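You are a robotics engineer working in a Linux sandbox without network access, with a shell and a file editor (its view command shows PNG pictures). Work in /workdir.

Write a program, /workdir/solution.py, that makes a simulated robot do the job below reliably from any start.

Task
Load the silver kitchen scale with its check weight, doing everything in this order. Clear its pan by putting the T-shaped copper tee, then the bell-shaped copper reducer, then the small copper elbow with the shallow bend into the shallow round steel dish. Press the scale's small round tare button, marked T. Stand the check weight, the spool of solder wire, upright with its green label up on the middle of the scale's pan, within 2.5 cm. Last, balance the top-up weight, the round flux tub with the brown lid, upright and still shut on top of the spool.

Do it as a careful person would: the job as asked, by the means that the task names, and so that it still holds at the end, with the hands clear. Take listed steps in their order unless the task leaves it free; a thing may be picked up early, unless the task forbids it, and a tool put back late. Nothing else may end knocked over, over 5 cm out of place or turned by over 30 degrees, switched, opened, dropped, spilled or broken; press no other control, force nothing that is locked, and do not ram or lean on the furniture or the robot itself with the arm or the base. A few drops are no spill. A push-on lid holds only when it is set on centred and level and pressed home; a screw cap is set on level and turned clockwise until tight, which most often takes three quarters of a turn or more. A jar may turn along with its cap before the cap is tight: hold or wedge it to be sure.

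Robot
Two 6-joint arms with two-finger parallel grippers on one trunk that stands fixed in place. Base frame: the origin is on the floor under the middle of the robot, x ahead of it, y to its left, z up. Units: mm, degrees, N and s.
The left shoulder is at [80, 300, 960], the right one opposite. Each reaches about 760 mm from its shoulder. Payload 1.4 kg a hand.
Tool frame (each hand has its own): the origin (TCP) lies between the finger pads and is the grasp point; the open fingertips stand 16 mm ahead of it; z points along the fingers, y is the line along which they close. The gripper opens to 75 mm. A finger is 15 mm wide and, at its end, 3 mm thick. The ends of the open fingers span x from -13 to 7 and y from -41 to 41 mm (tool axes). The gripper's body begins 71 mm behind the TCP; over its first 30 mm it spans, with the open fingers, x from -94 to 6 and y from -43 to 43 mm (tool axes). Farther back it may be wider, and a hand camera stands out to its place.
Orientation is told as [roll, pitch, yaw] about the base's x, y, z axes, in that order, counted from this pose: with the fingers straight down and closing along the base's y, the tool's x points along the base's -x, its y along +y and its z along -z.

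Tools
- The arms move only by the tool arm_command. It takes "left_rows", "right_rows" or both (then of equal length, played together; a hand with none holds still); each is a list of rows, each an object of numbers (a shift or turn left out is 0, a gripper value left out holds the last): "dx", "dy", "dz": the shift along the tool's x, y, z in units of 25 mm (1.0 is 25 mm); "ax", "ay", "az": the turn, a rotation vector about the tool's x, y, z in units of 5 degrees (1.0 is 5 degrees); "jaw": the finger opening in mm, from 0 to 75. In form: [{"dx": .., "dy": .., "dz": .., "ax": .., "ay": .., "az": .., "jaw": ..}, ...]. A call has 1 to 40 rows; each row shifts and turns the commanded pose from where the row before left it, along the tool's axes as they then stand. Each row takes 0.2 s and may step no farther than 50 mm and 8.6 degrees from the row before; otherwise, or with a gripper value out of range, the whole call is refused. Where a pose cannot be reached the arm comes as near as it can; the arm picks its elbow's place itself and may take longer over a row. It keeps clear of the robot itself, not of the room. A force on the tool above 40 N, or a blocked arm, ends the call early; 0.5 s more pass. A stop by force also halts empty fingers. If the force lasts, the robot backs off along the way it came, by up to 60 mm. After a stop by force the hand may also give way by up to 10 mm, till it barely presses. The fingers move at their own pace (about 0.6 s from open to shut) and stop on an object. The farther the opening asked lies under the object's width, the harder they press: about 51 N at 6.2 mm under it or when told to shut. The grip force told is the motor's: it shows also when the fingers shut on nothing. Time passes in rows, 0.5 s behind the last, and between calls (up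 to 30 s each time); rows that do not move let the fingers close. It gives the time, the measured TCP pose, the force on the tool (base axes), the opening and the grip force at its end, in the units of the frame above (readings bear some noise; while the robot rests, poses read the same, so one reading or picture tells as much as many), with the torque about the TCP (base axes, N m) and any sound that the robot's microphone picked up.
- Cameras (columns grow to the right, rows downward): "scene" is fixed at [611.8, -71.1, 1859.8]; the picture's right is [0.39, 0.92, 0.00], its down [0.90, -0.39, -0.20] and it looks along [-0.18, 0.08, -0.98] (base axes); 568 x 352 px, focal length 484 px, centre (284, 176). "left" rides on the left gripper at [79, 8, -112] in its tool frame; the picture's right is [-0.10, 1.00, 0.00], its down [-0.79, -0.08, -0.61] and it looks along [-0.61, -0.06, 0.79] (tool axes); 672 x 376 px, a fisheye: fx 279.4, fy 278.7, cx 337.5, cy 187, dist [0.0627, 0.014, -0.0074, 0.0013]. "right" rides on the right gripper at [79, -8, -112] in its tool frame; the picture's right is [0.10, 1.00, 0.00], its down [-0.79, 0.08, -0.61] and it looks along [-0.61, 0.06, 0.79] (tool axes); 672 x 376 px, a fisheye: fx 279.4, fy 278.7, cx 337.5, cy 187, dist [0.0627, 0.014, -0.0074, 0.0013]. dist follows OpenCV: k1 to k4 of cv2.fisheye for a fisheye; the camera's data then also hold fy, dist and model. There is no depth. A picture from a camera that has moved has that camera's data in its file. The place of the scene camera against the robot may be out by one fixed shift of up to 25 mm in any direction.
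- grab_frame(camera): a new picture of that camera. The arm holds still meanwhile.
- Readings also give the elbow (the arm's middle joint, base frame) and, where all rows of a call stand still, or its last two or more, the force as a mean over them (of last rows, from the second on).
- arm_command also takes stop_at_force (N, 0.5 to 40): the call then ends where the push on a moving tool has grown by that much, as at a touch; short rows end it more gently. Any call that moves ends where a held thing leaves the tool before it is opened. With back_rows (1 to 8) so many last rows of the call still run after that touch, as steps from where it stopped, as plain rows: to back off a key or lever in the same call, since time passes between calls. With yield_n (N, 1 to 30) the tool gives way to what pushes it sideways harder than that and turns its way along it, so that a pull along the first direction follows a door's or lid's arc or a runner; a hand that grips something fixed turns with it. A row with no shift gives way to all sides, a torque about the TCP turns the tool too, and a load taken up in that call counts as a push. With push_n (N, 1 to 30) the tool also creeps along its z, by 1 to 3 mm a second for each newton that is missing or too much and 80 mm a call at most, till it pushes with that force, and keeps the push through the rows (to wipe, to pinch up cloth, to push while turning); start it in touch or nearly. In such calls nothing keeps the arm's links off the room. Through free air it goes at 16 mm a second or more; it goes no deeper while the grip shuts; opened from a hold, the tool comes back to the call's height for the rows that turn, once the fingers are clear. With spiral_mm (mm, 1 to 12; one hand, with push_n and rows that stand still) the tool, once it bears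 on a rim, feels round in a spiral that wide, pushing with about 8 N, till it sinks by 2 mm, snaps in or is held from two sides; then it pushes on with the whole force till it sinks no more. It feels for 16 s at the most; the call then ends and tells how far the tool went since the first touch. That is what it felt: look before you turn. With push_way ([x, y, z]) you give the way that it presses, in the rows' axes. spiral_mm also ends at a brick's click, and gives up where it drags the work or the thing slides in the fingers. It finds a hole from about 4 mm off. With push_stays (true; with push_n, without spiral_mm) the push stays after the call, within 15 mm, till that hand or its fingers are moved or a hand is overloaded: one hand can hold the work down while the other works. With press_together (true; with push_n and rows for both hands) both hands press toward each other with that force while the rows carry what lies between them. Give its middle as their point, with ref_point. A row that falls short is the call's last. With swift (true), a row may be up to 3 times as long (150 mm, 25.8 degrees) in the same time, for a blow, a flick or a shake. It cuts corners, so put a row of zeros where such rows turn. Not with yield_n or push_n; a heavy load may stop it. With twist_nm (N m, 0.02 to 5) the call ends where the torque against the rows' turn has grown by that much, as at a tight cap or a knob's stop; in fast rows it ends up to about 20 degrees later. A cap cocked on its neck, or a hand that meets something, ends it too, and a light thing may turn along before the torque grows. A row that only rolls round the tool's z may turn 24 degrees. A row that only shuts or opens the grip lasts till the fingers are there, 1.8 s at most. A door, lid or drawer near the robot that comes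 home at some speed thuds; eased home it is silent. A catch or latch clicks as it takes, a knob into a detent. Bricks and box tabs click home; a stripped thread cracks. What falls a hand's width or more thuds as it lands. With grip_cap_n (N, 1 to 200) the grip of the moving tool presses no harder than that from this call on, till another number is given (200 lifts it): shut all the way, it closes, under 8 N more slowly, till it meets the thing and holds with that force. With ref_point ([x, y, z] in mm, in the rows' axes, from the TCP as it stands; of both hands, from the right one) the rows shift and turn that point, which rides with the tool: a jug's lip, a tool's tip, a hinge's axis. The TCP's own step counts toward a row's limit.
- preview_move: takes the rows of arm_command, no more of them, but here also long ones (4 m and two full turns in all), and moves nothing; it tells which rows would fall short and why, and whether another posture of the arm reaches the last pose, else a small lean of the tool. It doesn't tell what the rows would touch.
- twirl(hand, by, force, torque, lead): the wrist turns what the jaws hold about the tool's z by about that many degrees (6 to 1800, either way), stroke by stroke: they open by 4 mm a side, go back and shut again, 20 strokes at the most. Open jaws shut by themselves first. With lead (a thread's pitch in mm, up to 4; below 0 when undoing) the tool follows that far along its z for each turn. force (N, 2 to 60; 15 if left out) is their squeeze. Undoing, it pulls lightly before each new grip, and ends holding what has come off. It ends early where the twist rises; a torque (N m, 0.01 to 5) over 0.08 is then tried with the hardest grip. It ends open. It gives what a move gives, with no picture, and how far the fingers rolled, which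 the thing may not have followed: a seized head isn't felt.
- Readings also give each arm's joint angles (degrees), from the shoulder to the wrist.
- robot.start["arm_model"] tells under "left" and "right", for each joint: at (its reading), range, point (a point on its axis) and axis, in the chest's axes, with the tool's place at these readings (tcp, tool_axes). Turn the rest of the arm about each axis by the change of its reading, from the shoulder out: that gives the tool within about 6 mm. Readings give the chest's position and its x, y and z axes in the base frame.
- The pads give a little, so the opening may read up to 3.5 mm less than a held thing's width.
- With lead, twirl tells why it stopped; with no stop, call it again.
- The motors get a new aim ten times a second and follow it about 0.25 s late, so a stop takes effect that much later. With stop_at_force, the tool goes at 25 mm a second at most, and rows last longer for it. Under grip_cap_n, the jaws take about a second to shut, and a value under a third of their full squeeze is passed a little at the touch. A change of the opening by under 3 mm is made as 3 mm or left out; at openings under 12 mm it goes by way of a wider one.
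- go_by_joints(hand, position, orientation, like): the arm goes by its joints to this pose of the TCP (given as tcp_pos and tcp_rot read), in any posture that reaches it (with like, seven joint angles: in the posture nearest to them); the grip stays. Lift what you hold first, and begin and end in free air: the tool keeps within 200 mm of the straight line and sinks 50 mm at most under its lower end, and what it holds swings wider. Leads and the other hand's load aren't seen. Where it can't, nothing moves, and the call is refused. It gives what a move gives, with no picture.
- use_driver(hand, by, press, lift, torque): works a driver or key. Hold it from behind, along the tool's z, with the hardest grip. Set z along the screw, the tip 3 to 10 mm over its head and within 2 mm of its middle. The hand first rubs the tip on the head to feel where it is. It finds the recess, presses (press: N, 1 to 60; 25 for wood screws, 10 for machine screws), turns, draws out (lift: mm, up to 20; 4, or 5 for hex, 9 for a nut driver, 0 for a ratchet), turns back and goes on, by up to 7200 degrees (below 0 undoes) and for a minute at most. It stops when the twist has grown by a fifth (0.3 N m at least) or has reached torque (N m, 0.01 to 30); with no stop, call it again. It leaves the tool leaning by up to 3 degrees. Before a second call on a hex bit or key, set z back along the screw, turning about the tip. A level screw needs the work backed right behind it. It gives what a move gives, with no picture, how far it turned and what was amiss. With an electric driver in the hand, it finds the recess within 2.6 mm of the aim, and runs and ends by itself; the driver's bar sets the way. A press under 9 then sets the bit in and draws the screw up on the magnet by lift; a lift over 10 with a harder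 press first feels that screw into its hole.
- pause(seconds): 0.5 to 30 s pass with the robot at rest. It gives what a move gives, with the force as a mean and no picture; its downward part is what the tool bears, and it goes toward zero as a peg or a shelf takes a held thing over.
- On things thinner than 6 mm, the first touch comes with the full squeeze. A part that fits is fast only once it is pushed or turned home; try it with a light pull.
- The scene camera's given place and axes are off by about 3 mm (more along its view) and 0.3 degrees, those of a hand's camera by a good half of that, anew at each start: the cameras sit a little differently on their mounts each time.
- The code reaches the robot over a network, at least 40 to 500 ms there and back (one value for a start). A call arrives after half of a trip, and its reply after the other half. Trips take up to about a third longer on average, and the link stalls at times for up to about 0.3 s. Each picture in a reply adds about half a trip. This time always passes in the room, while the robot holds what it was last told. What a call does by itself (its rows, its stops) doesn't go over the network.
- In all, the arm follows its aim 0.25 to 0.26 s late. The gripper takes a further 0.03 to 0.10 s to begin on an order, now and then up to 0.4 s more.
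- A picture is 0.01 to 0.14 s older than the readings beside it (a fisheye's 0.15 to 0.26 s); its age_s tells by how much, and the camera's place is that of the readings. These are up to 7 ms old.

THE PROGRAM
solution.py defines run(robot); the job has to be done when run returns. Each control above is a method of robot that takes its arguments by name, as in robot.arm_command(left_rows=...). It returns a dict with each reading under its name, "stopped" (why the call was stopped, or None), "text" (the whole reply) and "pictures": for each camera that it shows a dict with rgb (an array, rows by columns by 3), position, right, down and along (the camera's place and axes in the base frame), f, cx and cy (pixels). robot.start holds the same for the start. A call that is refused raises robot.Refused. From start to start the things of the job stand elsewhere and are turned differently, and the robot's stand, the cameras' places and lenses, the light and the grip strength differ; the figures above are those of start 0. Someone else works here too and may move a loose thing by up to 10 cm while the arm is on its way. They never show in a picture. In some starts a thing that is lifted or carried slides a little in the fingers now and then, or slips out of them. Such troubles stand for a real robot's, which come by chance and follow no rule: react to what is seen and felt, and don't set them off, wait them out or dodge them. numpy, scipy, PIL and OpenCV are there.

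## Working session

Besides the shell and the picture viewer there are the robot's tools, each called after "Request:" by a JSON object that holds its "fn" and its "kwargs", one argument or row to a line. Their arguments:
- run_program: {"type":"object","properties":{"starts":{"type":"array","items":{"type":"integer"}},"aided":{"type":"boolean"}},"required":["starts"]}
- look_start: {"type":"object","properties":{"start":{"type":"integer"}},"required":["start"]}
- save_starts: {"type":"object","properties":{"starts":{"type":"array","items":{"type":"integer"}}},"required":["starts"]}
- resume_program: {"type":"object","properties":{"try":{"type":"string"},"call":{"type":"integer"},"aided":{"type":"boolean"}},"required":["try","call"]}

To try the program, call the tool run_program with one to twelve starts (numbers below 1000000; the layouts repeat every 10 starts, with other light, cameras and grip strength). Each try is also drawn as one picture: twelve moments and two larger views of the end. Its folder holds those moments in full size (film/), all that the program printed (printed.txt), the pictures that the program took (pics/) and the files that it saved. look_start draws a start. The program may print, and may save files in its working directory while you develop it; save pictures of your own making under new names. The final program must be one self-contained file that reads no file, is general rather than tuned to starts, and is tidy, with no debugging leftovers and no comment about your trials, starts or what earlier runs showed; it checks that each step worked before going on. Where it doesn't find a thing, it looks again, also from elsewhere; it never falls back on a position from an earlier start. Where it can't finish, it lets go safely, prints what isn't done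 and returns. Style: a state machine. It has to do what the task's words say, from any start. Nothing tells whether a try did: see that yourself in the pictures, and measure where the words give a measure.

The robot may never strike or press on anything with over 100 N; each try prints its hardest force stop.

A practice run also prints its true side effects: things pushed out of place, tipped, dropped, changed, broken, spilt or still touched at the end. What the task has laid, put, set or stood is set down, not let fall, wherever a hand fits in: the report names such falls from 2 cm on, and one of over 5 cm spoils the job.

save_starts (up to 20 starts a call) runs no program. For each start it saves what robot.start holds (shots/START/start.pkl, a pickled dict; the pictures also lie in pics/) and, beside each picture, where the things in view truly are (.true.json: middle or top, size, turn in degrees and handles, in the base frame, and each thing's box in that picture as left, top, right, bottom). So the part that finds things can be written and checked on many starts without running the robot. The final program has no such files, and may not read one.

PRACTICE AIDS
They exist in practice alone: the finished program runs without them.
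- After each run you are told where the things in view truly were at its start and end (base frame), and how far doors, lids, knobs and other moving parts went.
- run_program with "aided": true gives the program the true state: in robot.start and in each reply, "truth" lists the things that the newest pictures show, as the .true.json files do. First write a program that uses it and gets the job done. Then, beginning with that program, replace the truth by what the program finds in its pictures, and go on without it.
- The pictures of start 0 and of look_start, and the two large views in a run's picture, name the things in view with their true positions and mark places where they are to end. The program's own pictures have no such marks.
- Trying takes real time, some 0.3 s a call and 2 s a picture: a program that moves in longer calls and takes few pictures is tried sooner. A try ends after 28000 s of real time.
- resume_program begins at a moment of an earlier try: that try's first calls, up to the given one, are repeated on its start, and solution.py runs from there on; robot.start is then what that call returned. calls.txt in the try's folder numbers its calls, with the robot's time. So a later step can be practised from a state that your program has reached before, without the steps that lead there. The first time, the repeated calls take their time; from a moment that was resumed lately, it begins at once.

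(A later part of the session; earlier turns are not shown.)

```bash
cd /workdir; cat src/d_hand.py src/e_scene.py src/f_arm.py
```

```text
# Sections of a finger from tip to root: z, how far it reaches along -x, and its thickness.
FINGER = np.array([(16, 9, 3.5), (-14, 26, 9), (-57, 58, 27), (-72, 90, 27)], float)
FINGER_EDGE = 7.0
FINGERTIP = vec(FINGER_EDGE, 0, FINGER[0, 0])
FULL_OPENING = 75.0
HAND_CAMERA, CAMERA_FOOT = vec(82, 0, -116), vec(-10, 0, -135)


def fingers(opening, depths):
    """Points round both fingers at these depths, in the tool frame."""
    sections = [(z, *(np.interp(-z, -FINGER[:, 0], FINGER[:, k]) for k in (1, 2))) for z in depths]
    return np.array([[(x, side * (opening / 2 + y), z) for z, back, thick in sections
                      for x in np.linspace(-back, FINGER_EDGE, 3) for y in (0, thick)] for side in (-1, 1)])


def hand_body():
    return np.column_stack(grid(np.linspace(-94, 6, 4), np.linspace(-43, 43, 4), (-67, -110, -150)))


def hand_balls(opening, held=None):
    """The hand, its camera and what it holds as balls (x, y, z, radius) in the tool frame."""
    groups = [(fingers(opening, [16, 11, 5, -2, -10, -20, -32, -45, -60]).reshape(-1, 3), 0), (hand_body(), 6),
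              (np.linspace(HAND_CAMERA, CAMERA_FOOT, 6), 10), (HAND_CAMERA[None], 23)]
    if held:
        groups.append((held.skin(), 0))
    return np.vstack([np.column_stack([points, np.full(len(points), radius)]) for points, radius in groups])


def blind_spots(camera, hand, opening):
    """Mark where the gripper and the lens's dark border fill a hand camera's picture."""
    pieces = [finger for k in range(3) for finger in fingers(opening - 1, FINGER[k:k + 2, 0])]
    for piece in pieces + [hand_body()]:
        paint(camera, camera.blind, hand.world(((piece[:, None] + piece) / 2).reshape(-1, 3)), 1)
    rows, columns = np.indices(camera.blind.shape)
    camera.blind[np.hypot(columns - camera.centre[0], rows - camera.centre[1]) > 1.16 * camera.f[0]] = 1


def coarse_aim(camera, things, span):
    """Turns of the camera, up to span degrees, that bring the outlines nearest to edges of their kind."""
    outline = Outline(camera, things)
    sure = outline.kind != ANY
    if sure.sum() < 10:
        return [np.eye(3)]
    step = max(span / 9, 0.4)
    kinds = outline.kind[sure]
    slopes = []
    for weights in EDGE_CUES[:ANY]:
        cue = cv2.GaussianBlur((camera.cues @ weights).astype(np.float32), (0, 0), 1.0)
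        slope = -np.dstack(np.gradient(cue)[::-1]) * 2.5
        slope *= np.linalg.norm(slope, axis=2, keepdims=True) / (1 + np.sum(slope * slope, axis=2, keepdims=True))
        slope[camera.blind > 0] = 0
        slopes.append(cv2.GaussianBlur(slope, (0, 0), 2.0 * step))
    angles = np.arange(-span, span + 1e-6, step)
    turns = Rotation.from_rotvec([(a, b, c) for a in angles for b in angles for c in angles[1::2]], degrees=True)
    sight = (outline.points[sure] - camera.p) @ camera.R
    score = np.zeros(len(turns))
    for kind in set(kinds):
        own = np.flatnonzero(kinds == kind)
        share = np.ceil(len(own) / 60)
        own = own[::int(share)]
        uv = camera.lens(sight[own] @ turns.as_matrix())
        score += np.sqrt(share) * np.einsum("tnk,nk->t", camera.colours(uv, slopes[kind]), outline.normal[sure][own])
    best, vectors = [], turns.as_rotvec(degrees=True)
    for _ in range(3):
        k = int(np.argmax(score))
        best.append(turns[k].as_matrix())
        score[np.linalg.norm((vectors - vectors[k]) * vec(1, 1, 0.5), axis=1) < 2.5 * step] = -np.inf
    return best


GRID = 2.0


class TopView:
    """The edges in a picture as seen from straight above, within a zone of the bench."""

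    def __init__(self, camera, middle, half):
        self.camera, self.fields = camera, {}
        steps = [np.arange(-h, h + 1, GRID) for h in half]
        self.spots = np.dstack(np.meshgrid(*steps, indexing="ij")) + middle[:2]

    def field(self, kind, level):
        """Strength and direction of edges; those of no fixed sign have their angle doubled."""
        key = kind, round(level / 4)
        if key not in self.fields:
            uv = self.camera.project(np.dstack([self.spots, np.full(self.spots.shape[:2], level)]))
            gx, gy = np.gradient(self.camera.colours(uv) @ EDGE_CUES[kind] * -2.0)
            slope = gx + 1j * gy
            field = slope * (slope if kind == ANY else np.abs(slope)) / (1 + np.abs(slope) ** 2)
            field[self.camera.colours(uv, self.camera.blind) > 0] = 0
            field[np.any((uv < 0) | (uv > vec(*self.camera.blind.shape[::-1]) - 1), axis=2)] = 0
            self.fields[key] = cv2.GaussianBlur(np.dstack([field.real, field.imag]).astype(np.float32), (0, 0), 0.8)
        return self.fields[key]

    def match(self, thing):
        """How well the thing's outline fits with the thing shifted to each spot."""
        outline = Outline(self.camera, [thing])
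        score = np.zeros(self.spots.shape[:2], np.float32)
        for kind in set(outline.kind):
            own = outline.kind == kind
            level = outline.points[own, 2].mean()
            spots = self.camera.on_level(outline.uv[own], level)
            ahead = self.camera.on_level(outline.uv[own] + outline.normal[own], level) - spots
            way = np.exp(1j * np.arctan2(ahead[:, 1], ahead[:, 0]) * (2 if kind == ANY else 1))
            cells = np.round((spots - thing.p)[:, :2] / GRID).astype(int)
            radius = np.abs(cells).max()
            kernel = np.zeros((2 * radius + 1,) * 2, complex)
            np.add.at(kernel, tuple((cells + radius).T), way)
            for channel, weights in zip(cv2.split(self.field(kind, level)), (kernel.real, kernel.imag)):
                score += cv2.filter2D(channel, -1, weights.astype(np.float32), borderType=cv2.BORDER_CONSTANT)
        return score / max(len(outline.kind), 1)

    def candidates(self, models, count):
        """The best few placings of the given, differently turned, models of a thing."""
        scores = np.array([self.match(model) for model in models])
        found = []
        for _ in range(count):
            k, row, column = np.unravel_index(np.argmax(scores), scores.shape)
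            found.append(Thing(models[k].name, np.r_[self.spots[row, column], models[k].p[2]], models[k].R))
            alike = [np.linalg.norm(turn_vector(model.R @ models[k].R.T)) < 0.7 for model in models]
            scores[alike, max(row - 5, 0):row + 6, max(column - 5, 0):column + 6] = -1
        return found


LIKELY_LEVELS, WORK_ZONE = (855, 890, 925), (vec(560, 0, 0), (290, 420))
CONVINCING = {"scale": 0.25, "dish": 0.2, "spool": 0.25, "tub": 0.3, "tee": 0.15, "reducer": 0.2, "elbow": 0.15}


def right_hue(camera, thing):
    """Whether what should be brown or copper is so in the picture, rather than red or yellow."""
    kind, shapes = thing.parts[-1]
    area = np.zeros_like(camera.blind)
    for shape in shapes:
        paint(camera, area, thing.world(shape.corners), 1)
    red, green, blue = camera.rgb[area > camera.blind].astype(float).T
    return kind != WARM or (len(red) > 0 and 0.26 < np.median((green - blue) / np.maximum(red - blue, 1)) < 0.7)


def wire_yaw(camera, spool):
    """The yaw of the spool at which its loose end of wire lies on a thin line in the picture."""
    yaws = np.arange(0, 360, 1.5)
    poses = Pose(np.tile(spool.p, (len(yaws), 1)), yawed(yaws))
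    line = np.linspace(WIRE_END.a, WIRE_END.b, 24)[4:-1]
    left, on, right = (camera.colours(camera.project(poses.world(line + side * LEFT)))[..., 2] for side in (-4.5, 0, 4.5))
    ridge = np.maximum(np.minimum(on - left, on - right), np.minimum(left - on, right - on))
    return yaws[np.argmax(np.clip(ridge, -0.03, 0.08).mean(axis=1))]


class Bench:
    """Where the things of the job are believed to be."""

    def __init__(self):
        self.things = {}

    def __getitem__(self, name):
        return self.things[name]

    def but(self, *names):
        return [thing for name, thing in self.things.items() if name not in names]

    def put(self, thing):
        """Note a thing's pose; what lies in the dish goes along with it."""
        if thing.name == "dish" and "dish" in self.things:
            for other in self.but("dish"):
                if other.name in FITTINGS and self.in_dish(other.middle()):
                    other.p = other.p + thing.p - self["dish"].p
        self.things[thing.name] = thing

    def in_dish(self, point):
        return "dish" in self.things and apart(point, self["dish"].p) < DISH_FLOOR

    def on_pan(self, point):
        return np.all(np.abs(self["scale"].own(point)[:2]) < SHAPES["scale"][0][1][0].half)

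    def level_under(self, point, name):
        """The height of what a thing would rest on there."""
        if name == "tub" and "spool" in self.things and apart(point, self["spool"].p) < SPOOL_RADIUS:
            return self["spool"].p[2] + SPOOL_HEIGHT
        if name in FITTINGS and self.in_dish(point):
            return self["dish"].p[2] + DISH_BASE
        return self["scale"].p[2] + SCALE_TOP * (name != "dish" and self.on_pan(point))

    def seek_scale(self, camera):
        """The best fit of the scale in a picture, and how well it fits."""
        known = self.things.get("scale")
        middle, half = (known.p, (130, 130)) if known else WORK_ZONE
        view, results = TopView(camera, middle, half), []
        for level in [known.p[2]] if known else LIKELY_LEVELS:
            models = [Thing("scale", np.r_[middle[:2], level], yawed(yaw)) for yaw in range(0, 360, 6)]
            for scale in view.candidates(models, 2):
                fit(camera, [scale], (10, 0 if known else 25, 0, 6), widths=(3, 2, 1.4, 1, 1, 0.8))
                match, share = Outline(camera, [scale]).agreement(camera, 1)
                results.append((match[0] * np.sqrt(share[0]), scale))
        return max(results, key=lambda result: result[0])

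    def seek(self, camera, name, middle, half, others):
        """The best fit of a thing within a zone of a picture, beside the others, and how well it fits."""
        if name == "scale":
            return self.seek_scale(camera)
        blind, results = camera.blind.copy(), []
        for shape, other in [(shape, other) for other in others if other.name not in ("scale", "dish")
                             for shape in other.shapes]:
            paint(camera, camera.blind, other.world(shape.corners), 1)
        view, level = TopView(camera, middle, half), self.level_under(middle, name)
        for axes, height, step in RESTS[name]:
            models = [Thing(name, np.r_[middle[:2], level + height], yawed(yaw) @ axes) for yaw in range(0, 360, step)]
            for thing in view.candidates(models, 3):
                centre = thing.middle()
                rise = self.level_under(centre, name) - level
                thing.p = thing.p + camera.on_level(camera.project(centre), centre[2] + rise) - centre
                fit(camera, [thing], (5, 0, 0, 10 * (step < 360)), widths=(3, 2, 1.4, 1, 0.8))
                match, share = Outline(camera, [thing] + others).agreement(camera, 1 + len(others))
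                results.append((match[0] * np.sqrt(share[0]) * right_hue(camera, thing), thing))
        camera.blind = blind
        score, thing = max(results, key=lambda result: result[0])
        if name == "spool":
            thing.R = yawed(wire_yaw(camera, thing))
        return score, thing

    def zone(self, name):
        """Where to search: round the last known place, else the pan for a fitting, else the whole bench."""
        if name in self.things:
            return self[name].middle(), (150, 150)
        return (self["scale"].p, (130, 130)) if name in FITTINGS else WORK_ZONE

    def survey(self, camera, names):
        """Find these things afresh in a picture; gives the names of those that it doesn't show."""
        missing = []
        for name in names:
            found = [thing for thing in self.things.values() if thing.name not in names[names.index(name):] + missing]
            score, thing = self.seek(camera, name, *self.zone(name), found)
            if score > CONVINCING[name]:
                self.put(thing)
            elif name == "scale":
                return list(names)
            else:
                missing.append(name)
        return missing


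class Linkage:
    """The kinematics of an arm; its joints are swing, shoulder, elbow, wrist pitch, wrist bend and roll."""

    AXES = [UP, LEFT, LEFT, LEFT, AHEAD, UP]

    def __init__(self, model, chest):
        at, ranges, points, axes = (np.delete(np.array(model[key]), 2, 0) for key in ("at", "range", "point", "axis"))
        points = points + chest
        tool = Pose(model["tcp"] + chest, Rotation.from_matrix(np.transpose(model["tool_axes"])).as_matrix())
        wrist = points[4] + axes[4] * ((points[5] - points[4]) @ axes[4])
        self.base = np.r_[points[0, :2], points[1, 2]]
        self.links = np.linalg.norm(np.diff([self.base, *points[1:4], wrist], axis=0), axis=1)
        self.wrist = (wrist - tool.p) @ tool.R
        q = self.joints(tool)
        sense = np.sign(np.sum(axes * self.jacobian(q)[3:].T, axis=1))
        self.limits = np.sort(q[:, None] + sense[:, None] * np.radians(ranges - at[:, None]))
        self.limits[2, 0] = np.radians(10)

    def pose(self, q):
        p, R = self.base, np.eye(3)
        for k, (axis, link) in enumerate(zip(self.AXES, [AHEAD, UP, UP, UP, None, None])):
            R = R @ about(axis, q[..., k])
            if link is not None:
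                p = p + R @ link * self.links[k]
        return Pose(p - R @ self.wrist, R)

    def joints(self, pose):
        """Joint angles for poses; for one that is too far away the elbow comes out straight."""
        offset, upper, fore, hand = self.links
        x, y, z = np.moveaxis(pose.p + pose.R @ self.wrist - self.base, -1, 0)
        swing = np.arctan2(y, x)
        R = about(UP, -swing) @ pose.R
        pitch = np.arctan2(R[..., 0, 2], R[..., 2, 2]) % (2 * np.pi)
        out, rise = np.hypot(x, y) - offset - hand * np.sin(pitch), z - hand * np.cos(pitch)
        elbow = np.arccos(np.clip((out ** 2 + rise ** 2 - upper ** 2 - fore ** 2) / (2 * upper * fore), -1, 1))
        shoulder = np.arctan2(out, rise) - np.arctan2(fore * np.sin(elbow), upper + fore * np.cos(elbow))
        return np.stack([swing, shoulder, elbow, pitch - shoulder - elbow, -np.arcsin(np.clip(R[..., 1, 2], -1, 1)),
                         np.arctan2(R[..., 1, 0], R[..., 1, 1])], -1)

    def spare(self, q):
        """The degrees that are left to the nearest limit of a joint."""
        return np.degrees(np.minimum(q - self.limits[:, 0], self.limits[:, 1] - q).min(axis=-1))

    def jacobian(self, q):
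        return self.pose(q).twist_to(self.pose(q + 1e-5 * np.eye(6))).T / 1e-5


def variances(mm, degrees):
    return np.diag(np.repeat([mm, np.radians(degrees)], 3) ** 2)


class PoseError:
    """How the true hand lies off its reading: a Gaussian process over the postures it was seen in."""

    def __init__(self, linkage):
        self.linkage, self.sights, self.errors, self.noises = linkage, [], [], []

    def sight(self, q, number):
        in_tool = np.kron(np.diag([2.0, np.radians(2.5)]), self.linkage.pose(q).R)
        return q, number, np.hstack([np.eye(6, 3) * 15, self.linkage.jacobian(q) * np.radians(0.7), in_tool])

    @staticmethod
    def kernel(a, b):
        alike, recent = np.exp(-np.sum((a[0] - b[0]) ** 2)), 0.5 ** abs(a[1] - b[1])
        return a[2] @ b[2].T + alike * variances(2, 0.5) + recent * variances(0.9, 0.25)

    def add(self, q, error, noise):
        self.sights.append(self.sight(q, len(self.sights) + 1))
        self.errors.append(error)
        self.noises.append(noise + variances(0.2, 0.05))
        gram = np.block([[self.kernel(a, b) for b in self.sights] for a in self.sights])
        self.inverse = np.linalg.inv(gram + block_diag(*self.noises))

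    def predict(self, q, later=0):
        """Mean and covariance of the twist from the read pose to the true one."""
        here = self.sight(q, len(self.sights) + later)
        if not self.sights:
            return np.zeros(6), self.kernel(here, here)
        cross = np.hstack([self.kernel(here, other) for other in self.sights])
        gain = cross @ self.inverse
        return gain @ np.concatenate(self.errors), self.kernel(here, here) - gain @ cross.T


JOINT_FRICTION = np.radians([0.12, 0.55, 0.45, 0.4, 0.3, 0.3])
JOINT_STIFFNESS = vec(80, 80, 80, 20, 10, 10) * 1000
ROW_TIME, MOST_ROWS = 0.2, 40


def tool_axes(azimuth, lean, tilt=0.0):
    """Fingers leaning out from straight down toward an azimuth, their closing line tilted out of level."""
    return yawed(azimuth) @ about(AHEAD, np.radians(tilt)) @ about(LEFT, -np.radians(lean)) @ TOOL_DOWN


def stride(twist):
    return np.maximum(np.linalg.norm(twist[..., :3], axis=-1), 200 * np.linalg.norm(twist[..., 3:], axis=-1))


class Arm:
    """One arm, moved by true poses in the frame of the scene camera."""

    def __init__(self, robot, side):
        self.robot, self.side = robot, side
        self.linkage = Linkage(robot.start["arm_model"][side], np.array(robot.start["chest position"]))
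        self.error = PoseError(self.linkage)
        self.take(robot.start)
        self.command, self.bias, self.jaw = self.read, np.zeros(6), self.width

    def take(self, reply):
        self.reply = reply
        axes = Rotation.from_euler("xyz", reply[f"{self.side}_tcp_rot"], degrees=True).as_matrix() @ TOOL_DOWN
        self.read, self.width = Pose(reply[f"{self.side}_tcp_pos"], axes), float(reply[f"{self.side}_width"])
        self.q = self.linkage.joints(self.read)

    @property
    def pose(self):
        return self.read.moved(self.error.predict(self.q)[0])

    def heard(self, sound):
        return any(line.startswith("heard") and sound in line for line in self.reply["text"].splitlines())

    def bearing(self, point):
        return heading(point - self.linkage.base)

    def error_at(self, goal):
        return self.error.predict(self.linkage.joints(goal.moved(-self.error.predict(self.q)[0])))[0]

    def spare(self, poses, near):
        """For poses round a given one, the degrees that are left to the nearest limit of a joint."""
        return self.linkage.spare(self.linkage.joints(poses.moved(-self.error_at(near))))

    def send(self, postures, rest=2, **options):
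        """Command these joint postures, a row each."""
        rows = []
        for q in postures:
            twist = self.command.twist_to(self.linkage.pose(q))
            parts = int(stride(twist) // 28) + 1
            for _ in range(parts):
                step = np.r_[twist[:3] @ self.command.R / 25, np.degrees(twist[3:] @ self.command.R) / 5] / parts
                rows.append(dict(zip(("dx", "dy", "dz", "ax", "ay", "az"), map(float, step))))
                self.command = self.command.moved(twist / parts)
        rows = [dict(row, jaw=float(self.jaw)) for row in rows + [{}] * rest]
        for first in range(0, len(rows), MOST_ROWS):
            self.take(self.robot.arm_command(**{f"{self.side}_rows": rows[first:first + MOST_ROWS]}, **options))
            if self.reply["stopped"]:
                self.command, self.bias = self.read, np.zeros(6)
                raise Trouble(self.reply["stopped"].split(";")[0])

    def postures(self, goals, speed):
        """Joint postures, a row apart, on a way through the goals that starts and ends gently."""
        stops = [self.pose, *goals]
        twists = np.array([a.twist_to(b) for a, b in zip(stops, stops[1:])])
        marks = np.r_[0, np.cumsum(stride(twists) + 1e-6)]
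        times = np.linspace(0, 1, int(np.ceil(marks[-1] / (ROW_TIME * speed))) + 2)[1:]
        shares = 0.5 * times + 0.25 * (1 - np.cos(np.pi * times))
        places = np.interp(shares * marks[-1], marks, np.arange(len(marks)))
        legs = np.minimum(places.astype(int), len(twists) - 1)
        poses = Pose([stop.p for stop in stops], [stop.R for stop in stops])[legs]
        errors = np.outer(1 - shares, self.error.predict(self.q)[0]) + np.outer(shares, self.error_at(goals[-1]))
        path = self.linkage.joints(poses.moved(twists[legs] * (places - legs)[:, None]).moved(-errors))
        if self.linkage.spare(path).min() < min(-8, self.linkage.spare(self.q) - 1):
            raise Trouble("the way is out of reach")
        return path

    def go(self, *goals, speed=130, touching=False):
        """Go through the goals, with the commands ahead of the joints by their friction and their sag."""
        before, path, lead, commands = self.q, self.postures(goals, speed), np.zeros(6), []
        for q, step in zip(path, np.diff([before, *path], axis=0)):
            lead = np.clip(lead + step / np.radians(0.06), -1, 1)
            commands.append(q + lead * JOINT_FRICTION + self.bias)
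        self.send(commands)
        if touching:
            return
        miss = path[-1] - self.q
        if np.abs(miss).max() > np.radians(5):
            self.command, self.bias = self.read, np.zeros(6)
        else:
            slid = (np.abs(lead) > 0.99) & (np.abs(path[-1] - before) > np.radians(0.1))
            self.bias = np.clip(self.bias + 0.7 * slid * miss, -0.08, 0.08)

    def push(self, force):
        """Build up a force (N) from the fingertips, by commanding each joint as far ahead as that takes."""
        twist = self.linkage.jacobian(self.q).T @ np.r_[force, np.cross(self.read.R[:, 2] * FINGER[0, 0], force)]
        ahead = twist / JOINT_STIFFNESS + np.sign(twist) * JOINT_FRICTION * (np.abs(twist) > 100)
        self.send([self.q + self.bias + share * ahead for share in np.linspace(0.2, 1, 5)], rest=3)

    def grip(self, opening, force=200):
        self.jaw = opening
        self.send([], rest=8 if opening == 0 else 4, grip_cap_n=force)

    def look(self, things, slack):
        """Take a picture with the hand's camera and find from the things in it where the hand truly is.

        Gives the camera and the things as they fit the picture.
        """
        camera = Camera(self.robot.grab_frame(camera=self.side)["pictures"][self.side])
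        blind_spots(camera, self.read, self.width)
        mount = self.read.inverse() @ camera
        mean, spread = self.error.predict(self.q, later=1)
        expected = self.read.moved(mean) @ mount
        to_camera = np.eye(6)
        to_camera[:3, 3:] = np.cross(self.read.R @ mount.p, np.eye(3))
        prior = 2 * to_camera @ spread @ to_camera.T
        doubt = np.degrees(np.sqrt(np.trace(spread[3:, 3:]) + np.trace(spread[:3, :3]) / 250 ** 2))
        camera.p, camera.R = expected.p, expected.R
        results = []
        for aim in [np.eye(3)] + coarse_aim(camera, things, float(np.clip(1.5 * doubt, 3, 12))):
            camera.p, camera.R = expected.p, expected.R @ aim
            fitted = [thing.at(thing) for thing in things]
            covariance = fit(camera, fitted, slack, (expected, prior), (6, 4, 3, 2, 1.4, 1, 1)[0 if doubt > 2 else 2:])
            outline, off = Outline(camera, fitted), expected.twist_to(camera)
            match, share = outline.agreement(camera, len(things))
            score = np.sum((match - 0.15) * share * outline.expected) - off @ np.linalg.solve(prior, off)
            results.append((score, camera.p, camera.R, covariance, fitted))
        camera.score, camera.p, camera.R, covariance, fitted = max(results, key=lambda result: result[0])
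        if camera.score > 8:
            error = self.read.twist_to(Pose(camera.p, camera.R) @ mount.inverse())
            back = np.linalg.inv(to_camera)
            own_share = np.linalg.inv(np.linalg.inv(covariance) - 0.999 * np.linalg.inv(prior))
            seen = mean + back @ own_share @ np.linalg.solve(covariance, to_camera @ (error - mean))
            self.error.add(self.q, seen, back @ own_share @ back.T)
        return camera, fitted
```

```bash
cd /workdir; cat src/g_plan.py
```

```text
class Obstacles:
    """The things as solids: floors, which a hand or its load may come down to, and walls, which it must clear."""

    FAR = 40.0

    def __init__(self, things, level, stand=None):
        self.level, self.floors, self.walls = level, [], []
        for thing in things:
            reach = np.linalg.norm(thing.corners() - thing.middle(), axis=1).max() + self.FAR + 20
            solid = lambda shapes: (thing, thing.middle(), reach, shapes)
            if thing.name == "dish":
                self.floors.append(solid([upright(0, DISH_BASE, DISH_FLOOR)]))
                self.walls.append(solid([DishWall()]))
            else:
                (self.floors if thing.name in ("scale", stand) else self.walls).append(solid(thing.shapes))

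    def gaps(self, poses, balls):
        """For each pose of a body made of balls, its least distance to a floor and to a wall."""
        points, gaps = poses.world(balls[:, :3]), []
        for solids, gap in ((self.floors, points[..., 2] - self.level), (self.walls, np.full(points.shape[:-1], 99.0))):
            for thing, middle, reach, shapes in solids:
                near = (np.abs(points - middle) < reach).all(axis=-1) & (points[..., 2] < self.level + 150)
                own = thing.own(points[near])
                gap[near] = np.minimum(gap[near], np.min([shape.distance(own) for shape in shapes], axis=0))
            gaps.append(np.minimum((gap - balls[:, 3]).min(axis=-1), self.FAR))
        return gaps


def shortfall(value, wanted):
    return np.maximum(wanted - value, 0)


def reach_cost(arm, poses, lift):
    """What it costs that the arm is near its limits at these poses or just above them; endless beyond them."""
    near = poses[len(poses.p) // 2]
    spare = np.minimum(arm.spare(poses, near), arm.spare(poses.shifted(UP * lift), near))
    return np.where(spare < 4, np.inf, 0.004 * shortfall(spare, 35) ** 2)


def gap_cost(floor, wall):
    return np.where((floor < -0.5) | (wall < 0.5), np.inf, 0.15 * shortfall(wall, 7) ** 2)


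def cheapest(cost, count):
    order = np.argsort(cost)[:count]
    return order[np.isfinite(cost[order])]


# A way to take a thing: the spot between the fingers and the heading of their closing line in the thing's frame
# (None for a round thing), its width there, the point of the finger that comes to the spot, how far short of the
# spot that stays, the fingertips' height over the support, and a cost.
Grip = namedtuple("Grip", "spot across width pad short height cost")
TIP_PAD, FLAT_PAD, EDGE_PAD = vec(0, 0, 10), vec(-4, 0, 2), vec(-13, 0, 7)
GRIPS = {
    "tee": [Grip(vec(*spot, 0), across, width, TIP_PAD, 0, 2.5, cost) for spot, across, width, cost in (
        ((-2, 7), 90, 38, 0), ((19, 0), 90, 24, 1), ((-22, 0), 90, 17, 2), ((0, 0), 0, 58, 2), ((-2, 20), 0, 18, 3))],
    "elbow": [Grip(vec(*spot, 0), across, width, TIP_PAD, 0, 1.5, cost) for spot, across, width, cost in (
        ((-0.6, 1.5), 112.5, 21, 0), ((-11, 0), 90, 17, 0.7), ((7.6, 7.6), 135, 17, 0.7), ((-2.5, 6), 22.5, 40, 2))],
    "reducer": [Grip(vec(0, 0, 18), None, 43, FLAT_PAD, 0, 6, 0)],
    "spool": [Grip(vec(0, 0, 21), None, 58, FLAT_PAD, 0, 9, 0)],
    "tub": [Grip(vec(0, 0, 30), None, 70, EDGE_PAD, 14, 9, 0)],
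}
Grasp = namedtuple("Grasp", "cost pose opening width held")


def grasps(arm, bench, thing, near):
    """Ways for an arm to take a thing, the best first."""
    found = []
    obstacles = Obstacles(bench.but("tub") if thing.name == "tub" else bench.but(), bench["scale"].p[2])
    for grip in GRIPS[thing.name]:
        spot = thing.point(grip.spot)
        bearing, lying = arm.bearing(spot), abs(thing.R[2, 2]) < 0.5
        free = grip.across is None and not lying
        facing = heading(thing.R[:, 2]) if lying else heading(thing.R @ yawed(grip.across or 0)[:, 0]) + 90
        facing = bearing if free else bearing + wrap(facing - bearing, 180)
        skew, lean, tilt = grid(np.arange(-48, 49, 8) if free else np.arange(-20, 21, 5),
                                np.arange(34 if thing.name == "tub" else 10, 61, 3),
                                [0] if free else [0, -8, 8, -16, 16])
        axes = tool_axes(facing + skew, lean, tilt)
        for play in (10, 6):
            opening = min(grip.width + 2 * play, FULL_OPENING)
            poses = Pose(spot - axes @ grip.pad - grip.short * yawed(facing + skew)[..., 0], axes)
            tips = poses.world(fingers(opening, [FINGER[0, 0]]).reshape(-1, 3))[..., 2].min(axis=1)
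            poses.p[:, 2] += thing.foot() + grip.height - tips
            cost = (grip.cost + (0.02 if free else 0.06) * np.abs(skew) + 0.1 * np.abs(tilt)
                    + 0.03 * np.abs(lean - (42 if thing.name == "tub" else 30)) + reach_cost(arm, poses, 35))
            if near:
                cost += 0.05 * stride(near.twist_to(poses))
            best = cheapest(cost, 250)
            floor, wall = obstacles.gaps(poses[best], hand_balls(opening))
            cost = cost[best] + gap_cost(floor, wall)
            for k, total in zip(best[cheapest(cost, 40)], cost[cheapest(cost, 40)]):
                aligned = yawed(0 if free else skew[k])
                held = poses[k].inverse() @ Pose(spot + aligned @ (thing.p - spot), aligned @ thing.R)
                found.append(Grasp(total, poses[k], opening, grip.width, thing.at(held)))
    return sorted(found, key=lambda grasp: grasp.cost)


def spots_for(bench, name):
    """Where the middle of a thing may come to, at the height of the support, and the name of that support."""
    if name == "spool":
        return bench["scale"].world(PAN_MIDDLE[None]), "scale"
    if name == "tub":
        return bench["spool"].world(UP[None] * SPOOL_HEIGHT), "spool"
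    offsets = np.column_stack(grid(np.arange(-48, 49, 6), np.arange(-48, 49, 6), [DISH_BASE]))
    return bench["dish"].p + offsets[np.hypot(*offsets[:, :2].T) < 48], "dish"


# The places in the dish (away from the arm, to its left) that leave room for what follows, and what a mm off costs.
PACKING = {"tee": (vec(0, 40, 0), 0.15), "reducer": (vec(28, -26, 0), 0.08), "elbow": (vec(-28, -15, 0), 0.01)}


def release_opening(width):
    return min(width + 8, FULL_OPENING)


def placing(arm, bench, held, rest, width, near=None):
    """The cost of the best way to set a held thing down in the attitude of rest, and the hand's pose for it."""
    spots, support = spots_for(bench, held.name)
    level = rest.R @ held.R.T
    index, skew, lean = grid(np.arange(len(spots)), np.arange(-40, 41, 8),
                             [0, -10, 10, 20] if held.name in ("tee", "elbow") else [0])
    azimuth = arm.bearing(spots[index]) + skew
    axes = yawed(azimuth) @ about(LEFT, -np.radians(lean)) @ yawed(90 - heading(level[:, 1])) @ level
    poses = Pose(spots[index] - axes @ held.middle(), axes)
    balls = hand_balls(release_opening(width), held)
    foot, lowest = (poses.world(points)[..., 2].min(axis=1) for points in (held.skin(), balls[:, :3]))
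    fall = shortfall(lowest, foot)
    poses.p[:, 2] += spots[index, 2] - foot + fall
    cost = 0.02 * np.abs(skew) + 0.08 * np.abs(lean) + 0.3 * fall + reach_cost(arm, poses, 30 if support == "dish" else 15)
    if support == "dish":
        dish = bench["dish"].p
        cost += PACKING[held.name][1] * apart(spots[index], dish + yawed(arm.bearing(dish)) @ PACKING[held.name][0])
    if near:
        cost += 0.03 * stride(near.twist_to(poses))
    best = cheapest(cost, 1200)
    obstacles = Obstacles(bench.but(held.name), bench["scale"].p[2], support)
    cost = cost[best] + gap_cost(*obstacles.gaps(poses[best], balls))
    return (cost.min(), poses[best[np.argmin(cost)]]) if np.isfinite(cost).any() else (np.inf, None)


def plan_transfer(arms, bench, thing, near=None):
    """The arm and the grasp with which a thing is best taken and set down at its goal."""
    plans = []
    for arm in arms:
        tried = []
        for grasp in grasps(arm, bench, thing, near):
            if len(tried) == 14 or (plans and grasp.cost + 1 > min(plan[0] for plan in plans)):
                break
            if all(stride(grasp.pose.twist_to(other)) > 19 for other in tried):
                tried.append(grasp.pose)
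                plans.append((grasp.cost + placing(arm, bench, grasp.held, thing, grasp.width)[0], arm, grasp))
    cost, arm, grasp = min(plans, key=lambda plan: plan[0], default=(np.inf, None, None))
    if not np.isfinite(cost):
        raise Trouble(f"no way to bring the {thing.name} to its place")
    return arm, grasp


def plan_press(arms, bench):
    """The arm and the pose at which its shut fingertips touch the middle of the tare button."""
    button, plans = bench["scale"].point(BUTTON), []
    for arm in arms:
        skew, lean = grid(np.arange(-30, 31, 10), np.arange(12, 50, 3))
        axes = tool_axes(arm.bearing(button) + skew, lean)
        poses = Pose(button - axes @ FINGERTIP, axes)
        wall = Obstacles(bench.but(), bench["scale"].p[2]).gaps(poses, hand_balls(0))[1]
        cost = 0.02 * np.abs(skew) + 0.05 * lean + reach_cost(arm, poses, 50) + gap_cost(0, wall)
        plans.append((cost.min(), arm, poses[np.argmin(cost)]))
    cost, arm, pose = min(plans, key=lambda plan: plan[0])
    if not np.isfinite(cost):
        raise Trouble("no way to the tare button")
    return arm, pose


def route(arm, goal, balls, obstacles, margin):
    """Poses on the lowest way to the goal that keeps a margin: the straight line, lifted and drawn in as needed."""
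    start = arm.pose
    twist = start.twist_to(goal)
    count = int(stride(twist) // 16) + 2
    line = start.moved(np.linspace(0, 1, count)[:, None] * twist)
    lift, pull = grid(np.arange(0, 131, 8), np.arange(0, 106, 15))
    step = np.hypot(lift - lift[:, None], pull - pull[:, None])
    step = np.where(step > 23, np.inf, 0.002 * step ** 2)
    layers = []
    for k in range(count):
        offsets = np.outer(lift, UP) - np.outer(pull, yawed(arm.bearing(line.p[k]))[:, 0])
        poses = Pose(line.p[k] + offsets, np.tile(line.R[k], (len(lift), 1, 1)))
        gap = np.minimum(*obstacles.gaps(poses, balls))
        layers.append((poses, 0.012 * lift + 0.008 * pull + 0.1 * shortfall(gap, margin) ** 2
                       + 5 * shortfall(gap, 0) ** 2 + shortfall(arm.spare(poses, line[k]), 6) ** 2, gap))
    layers = layers[:1] * 5 + layers + layers[-1:] * 5
    total, sources = np.where(lift + pull == 0, 0, np.inf), []
    for _, cost, _ in layers[1:]:
        sources.append(np.argmin(total + step, axis=1))
        total = np.min(total + step, axis=1) + cost
    nodes = [0]
    for source in sources[::-1]:
        nodes.insert(0, source[nodes[0]])
    gaps = [gap[node] for (_, _, gap), node in zip(layers, nodes)]
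    if min(gaps) < min(gaps[0], gaps[-1], 0) - 2:
        raise Trouble("the way is blocked")
    return [poses[node] for (poses, _, _), node in zip(layers, nodes)]
```

```bash
cd /workdir; cat src/h_job.py; cat tmp/logwrap.py; cat build.sh
```

```text
SURVEY_ORDER = ["scale", "dish", "spool", "tub", "reducer", "tee", "elbow"]
STEPS = {"tee": "put the tee into the dish", "reducer": "put the reducer into the dish",
         "elbow": "put the elbow into the dish", "tare": "press the tare button",
         "spool": "stand the spool on the middle of the pan", "tub": "balance the tub on the spool"}
DESTINATION = {"tee": "dish", "reducer": "dish", "elbow": "dish", "spool": "scale", "tub": "spool"}
SQUEEZE = {"tee": 30, "reducer": 30, "elbow": 30, "spool": 200, "tub": 28}
PRESS_FORCE = 5.0
LEAST_CHORD = 66.0
MOST_TRIES = 6
AT_REST, IN_QUESTION, IN_HAND = (1, 0, 0, 1), (3, 0, 0, 5), (5, 5, 8, 8)


def chord_depth(width):
    """How far short of its middle the lid is held at this reading of the opening."""
    return np.sqrt(LID_RADIUS ** 2 - (width / 2 + 0.7) ** 2)


class Job:
    """The state machine: each state is a method that gives the next one."""

    def __init__(self, robot):
        self.robot, self.bench = robot, Bench()
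        self.arms = [Arm(robot, side) for side in ("left", "right")]
        self.arm = self.step = self.grasp = self.held = self.origin = self.target = None
        self.missing, self.tared, self.tries = list(SURVEY_ORDER), False, Counter()

    def run(self):
        state = self.clear_view
        while state:
            try:
                state = state()
            except (Trouble, self.robot.Refused) as trouble:
                print(f"Trouble in {state.__name__} ({self.step}): {trouble}")
                self.tries["trouble"] += 1
                state = self.recover if self.tries["trouble"] < 4 * MOST_TRIES else self.report()

    # Seeing

    def scene(self):
        return Camera(self.robot.grab_frame(camera="scene")["pictures"]["scene"])

    def look(self, *in_question):
        """Refine the hand's pose, the things and the load by the hand's camera.

        Gives the picture and, by name, how well each thing that should be in sight fits it.
        """
        things = self.bench.but()
        slack = [IN_QUESTION if thing.name in in_question else AT_REST for thing in things]
        if self.held:
            things, slack = things + [self.held.at(self.arm.pose @ self.held)], slack + [IN_HAND]
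        camera, fitted = self.arm.look(things, slack)
        match, share = Outline(camera, fitted).agreement(camera, len(fitted))
        for thing, fits in zip(fitted, match > 0.2):
            if self.held and thing.name == self.held.name:
                self.held = thing.at(self.arm.pose.inverse() @ thing) if fits else self.held
            elif fits:
                self.bench.things[thing.name] = thing
        return camera, {thing.name: m for thing, m, s in zip(fitted, match, share) if s > 0.15}

    def confirm(self, name):
        """Look at a thing, and search round about if it isn't where it was."""
        for _ in range(2):
            camera, matches = self.look(name)
            if matches.get(name, 1) > CONVINCING[name] + 0.1:
                return
            print(f"The {name} is not where it was; searching.")
            others = self.bench.but(name)
            carried = [self.held.at(self.arm.pose @ self.held)] if self.held else []
            score, thing = max((self.bench.seek(view, name, *self.bench.zone(name), others + carried)
                                for view in (camera, self.scene())), key=lambda result: result[0])
            if score < CONVINCING[name]:
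                break
            self.bench.put(thing)
        raise Trouble(f"lost sight of the {name}")

    def done(self, step):
        if step == "tare":
            return self.tared
        if step not in self.bench.things or DESTINATION[step] not in self.bench.things or step in self.missing:
            return False
        middle = self.bench[step].middle()
        return self.bench.in_dish(middle) if step in FITTINGS else apart(middle, spots_for(self.bench, step)[0][0]) < 16

    # Moving

    def travel(self, goal, margin=18, speed=130):
        obstacles = Obstacles(self.bench.but(), self.bench["scale"].p[2])
        opening = self.arm.width if self.held else max(self.arm.width, self.arm.jaw)
        self.arm.go(*route(self.arm, goal, hand_balls(opening, self.held), obstacles, margin), speed=speed)

    def park(self, arm):
        """Take a hand up and aside, out of the scene camera's view of the work."""
        azimuth = np.sign(arm.linkage.base[1]) * (30 + 8 * min(self.tries["search"], 3))
        goal = Pose(arm.linkage.base + 250 * yawed(azimuth)[:, 0] + 90 * UP, tool_axes(azimuth, 15))
        if np.linalg.norm(goal.p - arm.pose.p) < 25:
            return
        if arm is self.arm:
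            self.travel(goal, margin=30, speed=170)
        else:
            arm.go(arm.pose.shifted(UP * shortfall(arm.pose.p[2], goal.p[2] - 70)), goal, speed=170)

    def lookout(self, point):
        """Bring the hand to a safe height, from where its camera sees round a point, and look."""
        azimuth = self.arm.bearing(point)
        out = np.clip(apart(point, self.arm.linkage.base) - 190, 240, 380)
        place = np.r_[self.arm.linkage.base[:2], self.bench["scale"].p[2] + 145] + out * yawed(azimuth)[:, 0]
        self.arm.go(Pose(place, tool_axes(azimuth, 20)), speed=170)
        return self.look()[0]

    def find_hand(self):
        """Before an arm comes near anything, learn from a lookout where its hand truly is."""
        if not self.arm.error.sights:
            self.lookout(self.bench["scale"].p)
        if not self.arm.error.sights:
            raise Trouble("the hand's camera does not find the things")

    @staticmethod
    def backed_off(pose, way):
        return pose.shifted(way * (0.25 * UP - pose.R[:, 2]))

    def check_load(self):
        if self.arm.width < self.grasp.width - 12:
            raise Trouble(f"the {self.step} is not in the fingers")

    # States

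    def clear_view(self):
        for arm in self.arms:
            self.park(arm)
        self.arm = None
        return self.survey

    def survey(self):
        stacked = self.step == "tub" and self.done("tub")
        names = [name for name in SURVEY_ORDER if not (stacked and name == "spool")]
        self.missing = self.bench.survey(self.scene(), names)
        return self.choose_step

    def choose_step(self):
        self.step = next((step for step in STEPS if not self.done(step)), None)
        if self.step is None:
            return self.report
        if {"scale", self.step, DESTINATION.get(self.step)} & set(self.missing):
            return self.search
        self.tries[self.step] += 1
        if self.tries[self.step] > MOST_TRIES:
            return self.report
        return self.aim if self.step == "tare" else self.approach

    def search(self):
        """Look for what the scene camera didn't show from the hands' cameras, then from it once more."""
        print("Not seen:", ", ".join(self.missing))
        self.tries["search"] += 1
        if self.tries["search"] > MOST_TRIES:
            return self.report
        for self.arm in self.arms if "scale" not in self.missing else []:
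            self.find_hand()
            camera = self.lookout(self.bench.zone(self.missing[0])[0])
            self.missing = self.bench.survey(camera, self.missing)
            self.park(self.arm)
            if not self.missing:
                return self.choose_step
        return self.clear_view

    def approach(self):
        """Close in on the thing in stages, with a look and a new plan at each."""
        self.arm, self.grasp = plan_transfer(self.arms, self.bench, self.bench[self.step])
        self.find_hand()
        for way, margin in ((65, 25), (24, 8)):
            for _ in range(3):
                self.arm.jaw, before = self.grasp.opening, self.grasp.pose
                self.travel(self.backed_off(before, way), margin, speed=2 * way)
                self.confirm(self.step)
                self.grasp = plan_transfer([self.arm], self.bench, self.bench[self.step], before)[1]
                if stride(before.twist_to(self.grasp.pose)) < way / 2:
                    break
        return self.take

    def take(self):
        """Bring the fingers round the thing, check that they are there, and shut them."""
        arm, name = self.arm, self.step
        relative = self.bench[name].inverse() @ self.grasp.pose
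        for _ in range(5):
            arm.jaw = self.grasp.opening
            arm.go(self.bench[name] @ relative, speed=25)
            if self.look(name)[1].get(name, 1) < CONVINCING[name]:
                raise Trouble(f"the {name} is not between the fingers")
            goal = self.bench[name] @ relative
            if np.linalg.norm(goal.p - arm.pose.p) < 3.5:
                arm.grip(0, SQUEEZE[name])
                if name != "tub" or not 50 < arm.width < LEAST_CHORD:
                    break
                deeper = chord_depth(arm.width) - chord_depth(self.grasp.width - 1)
                relative = self.bench[name].inverse() @ arm.pose.shifted(deeper * unit(arm.pose.R[:, 2] * (1, 1, 0)))
                arm.grip(FULL_OPENING)
            arm.go(self.backed_off(goal, 16), speed=40)
        else:
            raise Trouble("the hand does not come to its place")
        if abs(arm.width - self.grasp.width) > 7:
            raise Trouble(f"the fingers shut to {arm.width:.0f} mm instead of {self.grasp.width}")
        self.origin, self.held = self.bench.things.pop(name), self.grasp.held
        return self.lift

    def lift(self):
        self.unloaded = self.arm.bias
        self.arm.go(self.arm.pose.shifted(UP * 24), speed=35)
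        self.check_load()
        self.look()
        return self.carry

    def plan_place(self):
        self.target = placing(self.arm, self.bench, self.held, self.origin, self.arm.width, self.target)[1]
        if self.target is None:
            raise Trouble(f"no way to set the {self.step} down with this grip")
        return self.target.shifted(UP * (34 if self.step in FITTINGS else 14))

    def carry(self):
        """Bring the load to just above its place, as a look from there confirms it."""
        self.target = None
        above = self.plan_place()
        for _ in range(4):
            self.travel(above, margin=12, speed=80)
            self.check_load()
            self.confirm(DESTINATION[self.step])
            above = self.plan_place()
            if apart(above.p, self.arm.pose.p) < 9 and stride(above.twist_to(self.arm.pose)) < 25:
                return self.set_down
        raise Trouble(f"the {self.step} does not come over its place")

    def set_down(self):
        self.arm.go(self.target.shifted(UP * 10), self.target.shifted(-UP * 2), speed=25, touching=True)
        self.check_load()
        self.confirm(DESTINATION[self.step])
        load = self.held.at(self.arm.pose @ self.held)
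        spots = spots_for(self.bench, self.step)[0]
        if apart(spots, load.middle()).min() > 9:
            self.arm.go(self.arm.pose.shifted(UP * 16), speed=35)
            self.tries[self.step] += 1
            if self.tries[self.step] > MOST_TRIES:
                raise Trouble(f"the {self.step} keeps missing its place")
            return self.carry
        gap = load.foot() - spots[0, 2]
        self.arm.bias = self.unloaded
        self.arm.go(self.arm.pose.shifted(-UP * np.clip(gap + 2, 2, 12)), speed=20, touching=True)
        return self.let_go

    def let_go(self):
        load = self.held.at(self.arm.pose @ self.held)
        load.p[2] += self.bench.level_under(load.middle(), self.step) - load.foot()
        self.bench.things[self.step], self.held = load, None
        self.arm.grip(release_opening(self.arm.width))
        self.arm.go(self.backed_off(self.arm.pose, 40), speed=45)
        self.look(self.step)
        return self.clear_view

    def aim(self):
        self.arm, self.target = plan_press(self.arms, self.bench)
        self.find_hand()
        self.arm.jaw = 0
        for height in (50, 14):
            self.travel(self.target.shifted(UP * height), margin=height / 2, speed=2.5 * height)
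            self.confirm("scale")
            self.target = plan_press([self.arm], self.bench)[1]
        return self.press

    def press(self):
        """Rest the fingertips on the button and push, harder on a later try, till it clicks."""
        self.arm.go(self.target, speed=15, touching=True)
        self.tared = self.arm.heard("click")
        self.look("scale")
        tips = self.arm.pose.point(FINGERTIP)
        if not self.tared and apart(tips, self.bench["scale"].point(BUTTON)) < 5:
            self.arm.push(-UP * (PRESS_FORCE + 2 * self.tries["tare"]))
            self.tared = self.arm.heard("click")
        self.arm.go(self.backed_off(self.arm.pose, 40), speed=45)
        return self.clear_view

    def recover(self):
        """Set down what the hand still holds, open it, and draw back."""
        arm, load = self.arm, self.held
        if load and arm.width > self.grasp.width - 12 and self.tries["putting back"] < 2:
            self.tries["putting back"] += 1
            home = self.origin @ load.inverse()
            self.travel(home.shifted(UP * 14), margin=12, speed=80)
            arm.bias = self.unloaded
            arm.go(home.shifted(-UP * 3), speed=25, touching=True)
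            self.tries["putting back"] = 0
            return self.let_go
        if load:
            self.bench.things[self.step], self.held = load.at(arm.pose @ load), None
        if arm and self.grasp and self.step != "tare":
            arm.grip(max(self.grasp.opening, arm.jaw))
        if arm:
            arm.go(self.backed_off(arm.pose, 40), speed=45)
        return self.clear_view

    def report(self):
        undone = [words for step, words in STEPS.items() if not self.done(step)]
        print("Not done: " + "; ".join(undone) if undone else "The job is done.")


def run(robot):
    Job(robot).run()


import pickle as _pickle, time as _time, traceback as _tb
np.set_printoptions(precision=1, suppress=True, linewidth=200)
_dbg = open('dbg.txt', 'w'); _looks = []; _clock = [0]; _job = [None]
def _d(*a): print(*a, file=_dbg, flush=True)
class _Rec:
    def __init__(s, robot):
        s._r = robot; s.start = robot.start; s.Refused = robot.Refused; s.log = [('start', {}, robot.start)]
    def __getattr__(s, name):
        def f(**k):
            r = getattr(s._r, name)(**k); s.log.append((name, k, r)); _clock[0] = r.get('clock', _clock[0])
            extra = [l for l in r['text'].split('\n') if name == 'arm_command' and not l.startswith(('left', 'right', 'chest', 'clock', 'stops so'))]
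            if extra: _d('    !', len(s.log) - 1, extra)
            return r
        return f
def _n(): return len(_job[0].robot.log) - 1
def _wrap(cls, name, after, before=None):
    f = getattr(cls, name)
    def g(s, *a, **k):
        if before: before(s, a, k)
        r = f(s, *a, **k); after(s, r, a, k); return r
    g.__name__ = name; setattr(cls, name, g)
def _look(s, r, a, k):
    cam, fitted = r; m, sh = Outline(cam, fitted).agreement(cam, len(fitted))
    _looks.append((_n(), s.side, cam.p, cam.R, [(t.name, t.p, t.R) for t in fitted], [(t.name, t.p, t.R) for t in a[0]], s.pose.p, s.pose.R))
    e = s.error.predict(s.q)[0]
    _d(f'    look {_n()} s{cam.score:.0f} err', e[:3], np.degrees(e[3:]), ' '.join(f'{t.name[:3]}{x*100:.0f}/{y*100:.0f}' + (f'd{np.linalg.norm(t.p-o.p):.0f}' if np.linalg.norm(t.p-o.p) > 1.5 else '') for t, o, x, y in zip(fitted, a[0], m, sh) if y > .05))
_wrap(Arm, 'look', _look)
_wrap(Arm, 'go', lambda s, r, a, k: _d(f'    go {_n()} to', a[-1].p, 'miss', s.pose.p - a[-1].p, f'{np.degrees(np.linalg.norm(s.pose.twist_to(a[-1])[3:])):.1f} ln{np.degrees(np.arccos(-s.pose.R[2,2])):.0f} w{s.width} F', np.array(s.reply[s.side + '_ft_force'])))
_wrap(Arm, 'grip', lambda s, r, a, k: _d(f'    grip {_n()}', a, s.width, s.reply[s.side + '_grip_force']))
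_wrap(Bench, 'seek', lambda s, r, a, k: _d(f'    seek {a[1]} {r[0]:.2f}', r[1].p, round(heading(r[1].R[:, 0])), round(r[1].R[2, 2])))
for _name, _f in list(vars(Job).items()):
    if _name in 'clear_view survey search approach take lift carry set_down let_go aim press recover report'.split():
        _wrap(Job, _name, lambda *a: None, lambda s, a, k, _name=_name: _d(_name, s.step, s.arm and s.arm.side, 'call', _n(), 't', _clock[0]))
def run(robot):
    rec = _Rec(robot); job = _job[0] = Job(rec)
    try: job.run()
    except BaseException: _d(_tb.format_exc()); raise
    finally:
        for n, k, r in rec.log:
            for p in r.get('pictures', {}).values(): p['rgb'] = cv2.imencode('.png', np.ascontiguousarray(p['rgb']))[1]
        _pickle.dump(rec.log, open('log.pkl', 'wb')); _pickle.dump(_looks, open('looks.pkl', 'wb'))
#!/bin/bash
# usage: build.sh [experiment tail]  (dev build with logging)
cd /workdir; cat src/[a-z]_*.py "$@" tmp/logwrap.py > solution.py; python3 -m py_compile solution.py
```

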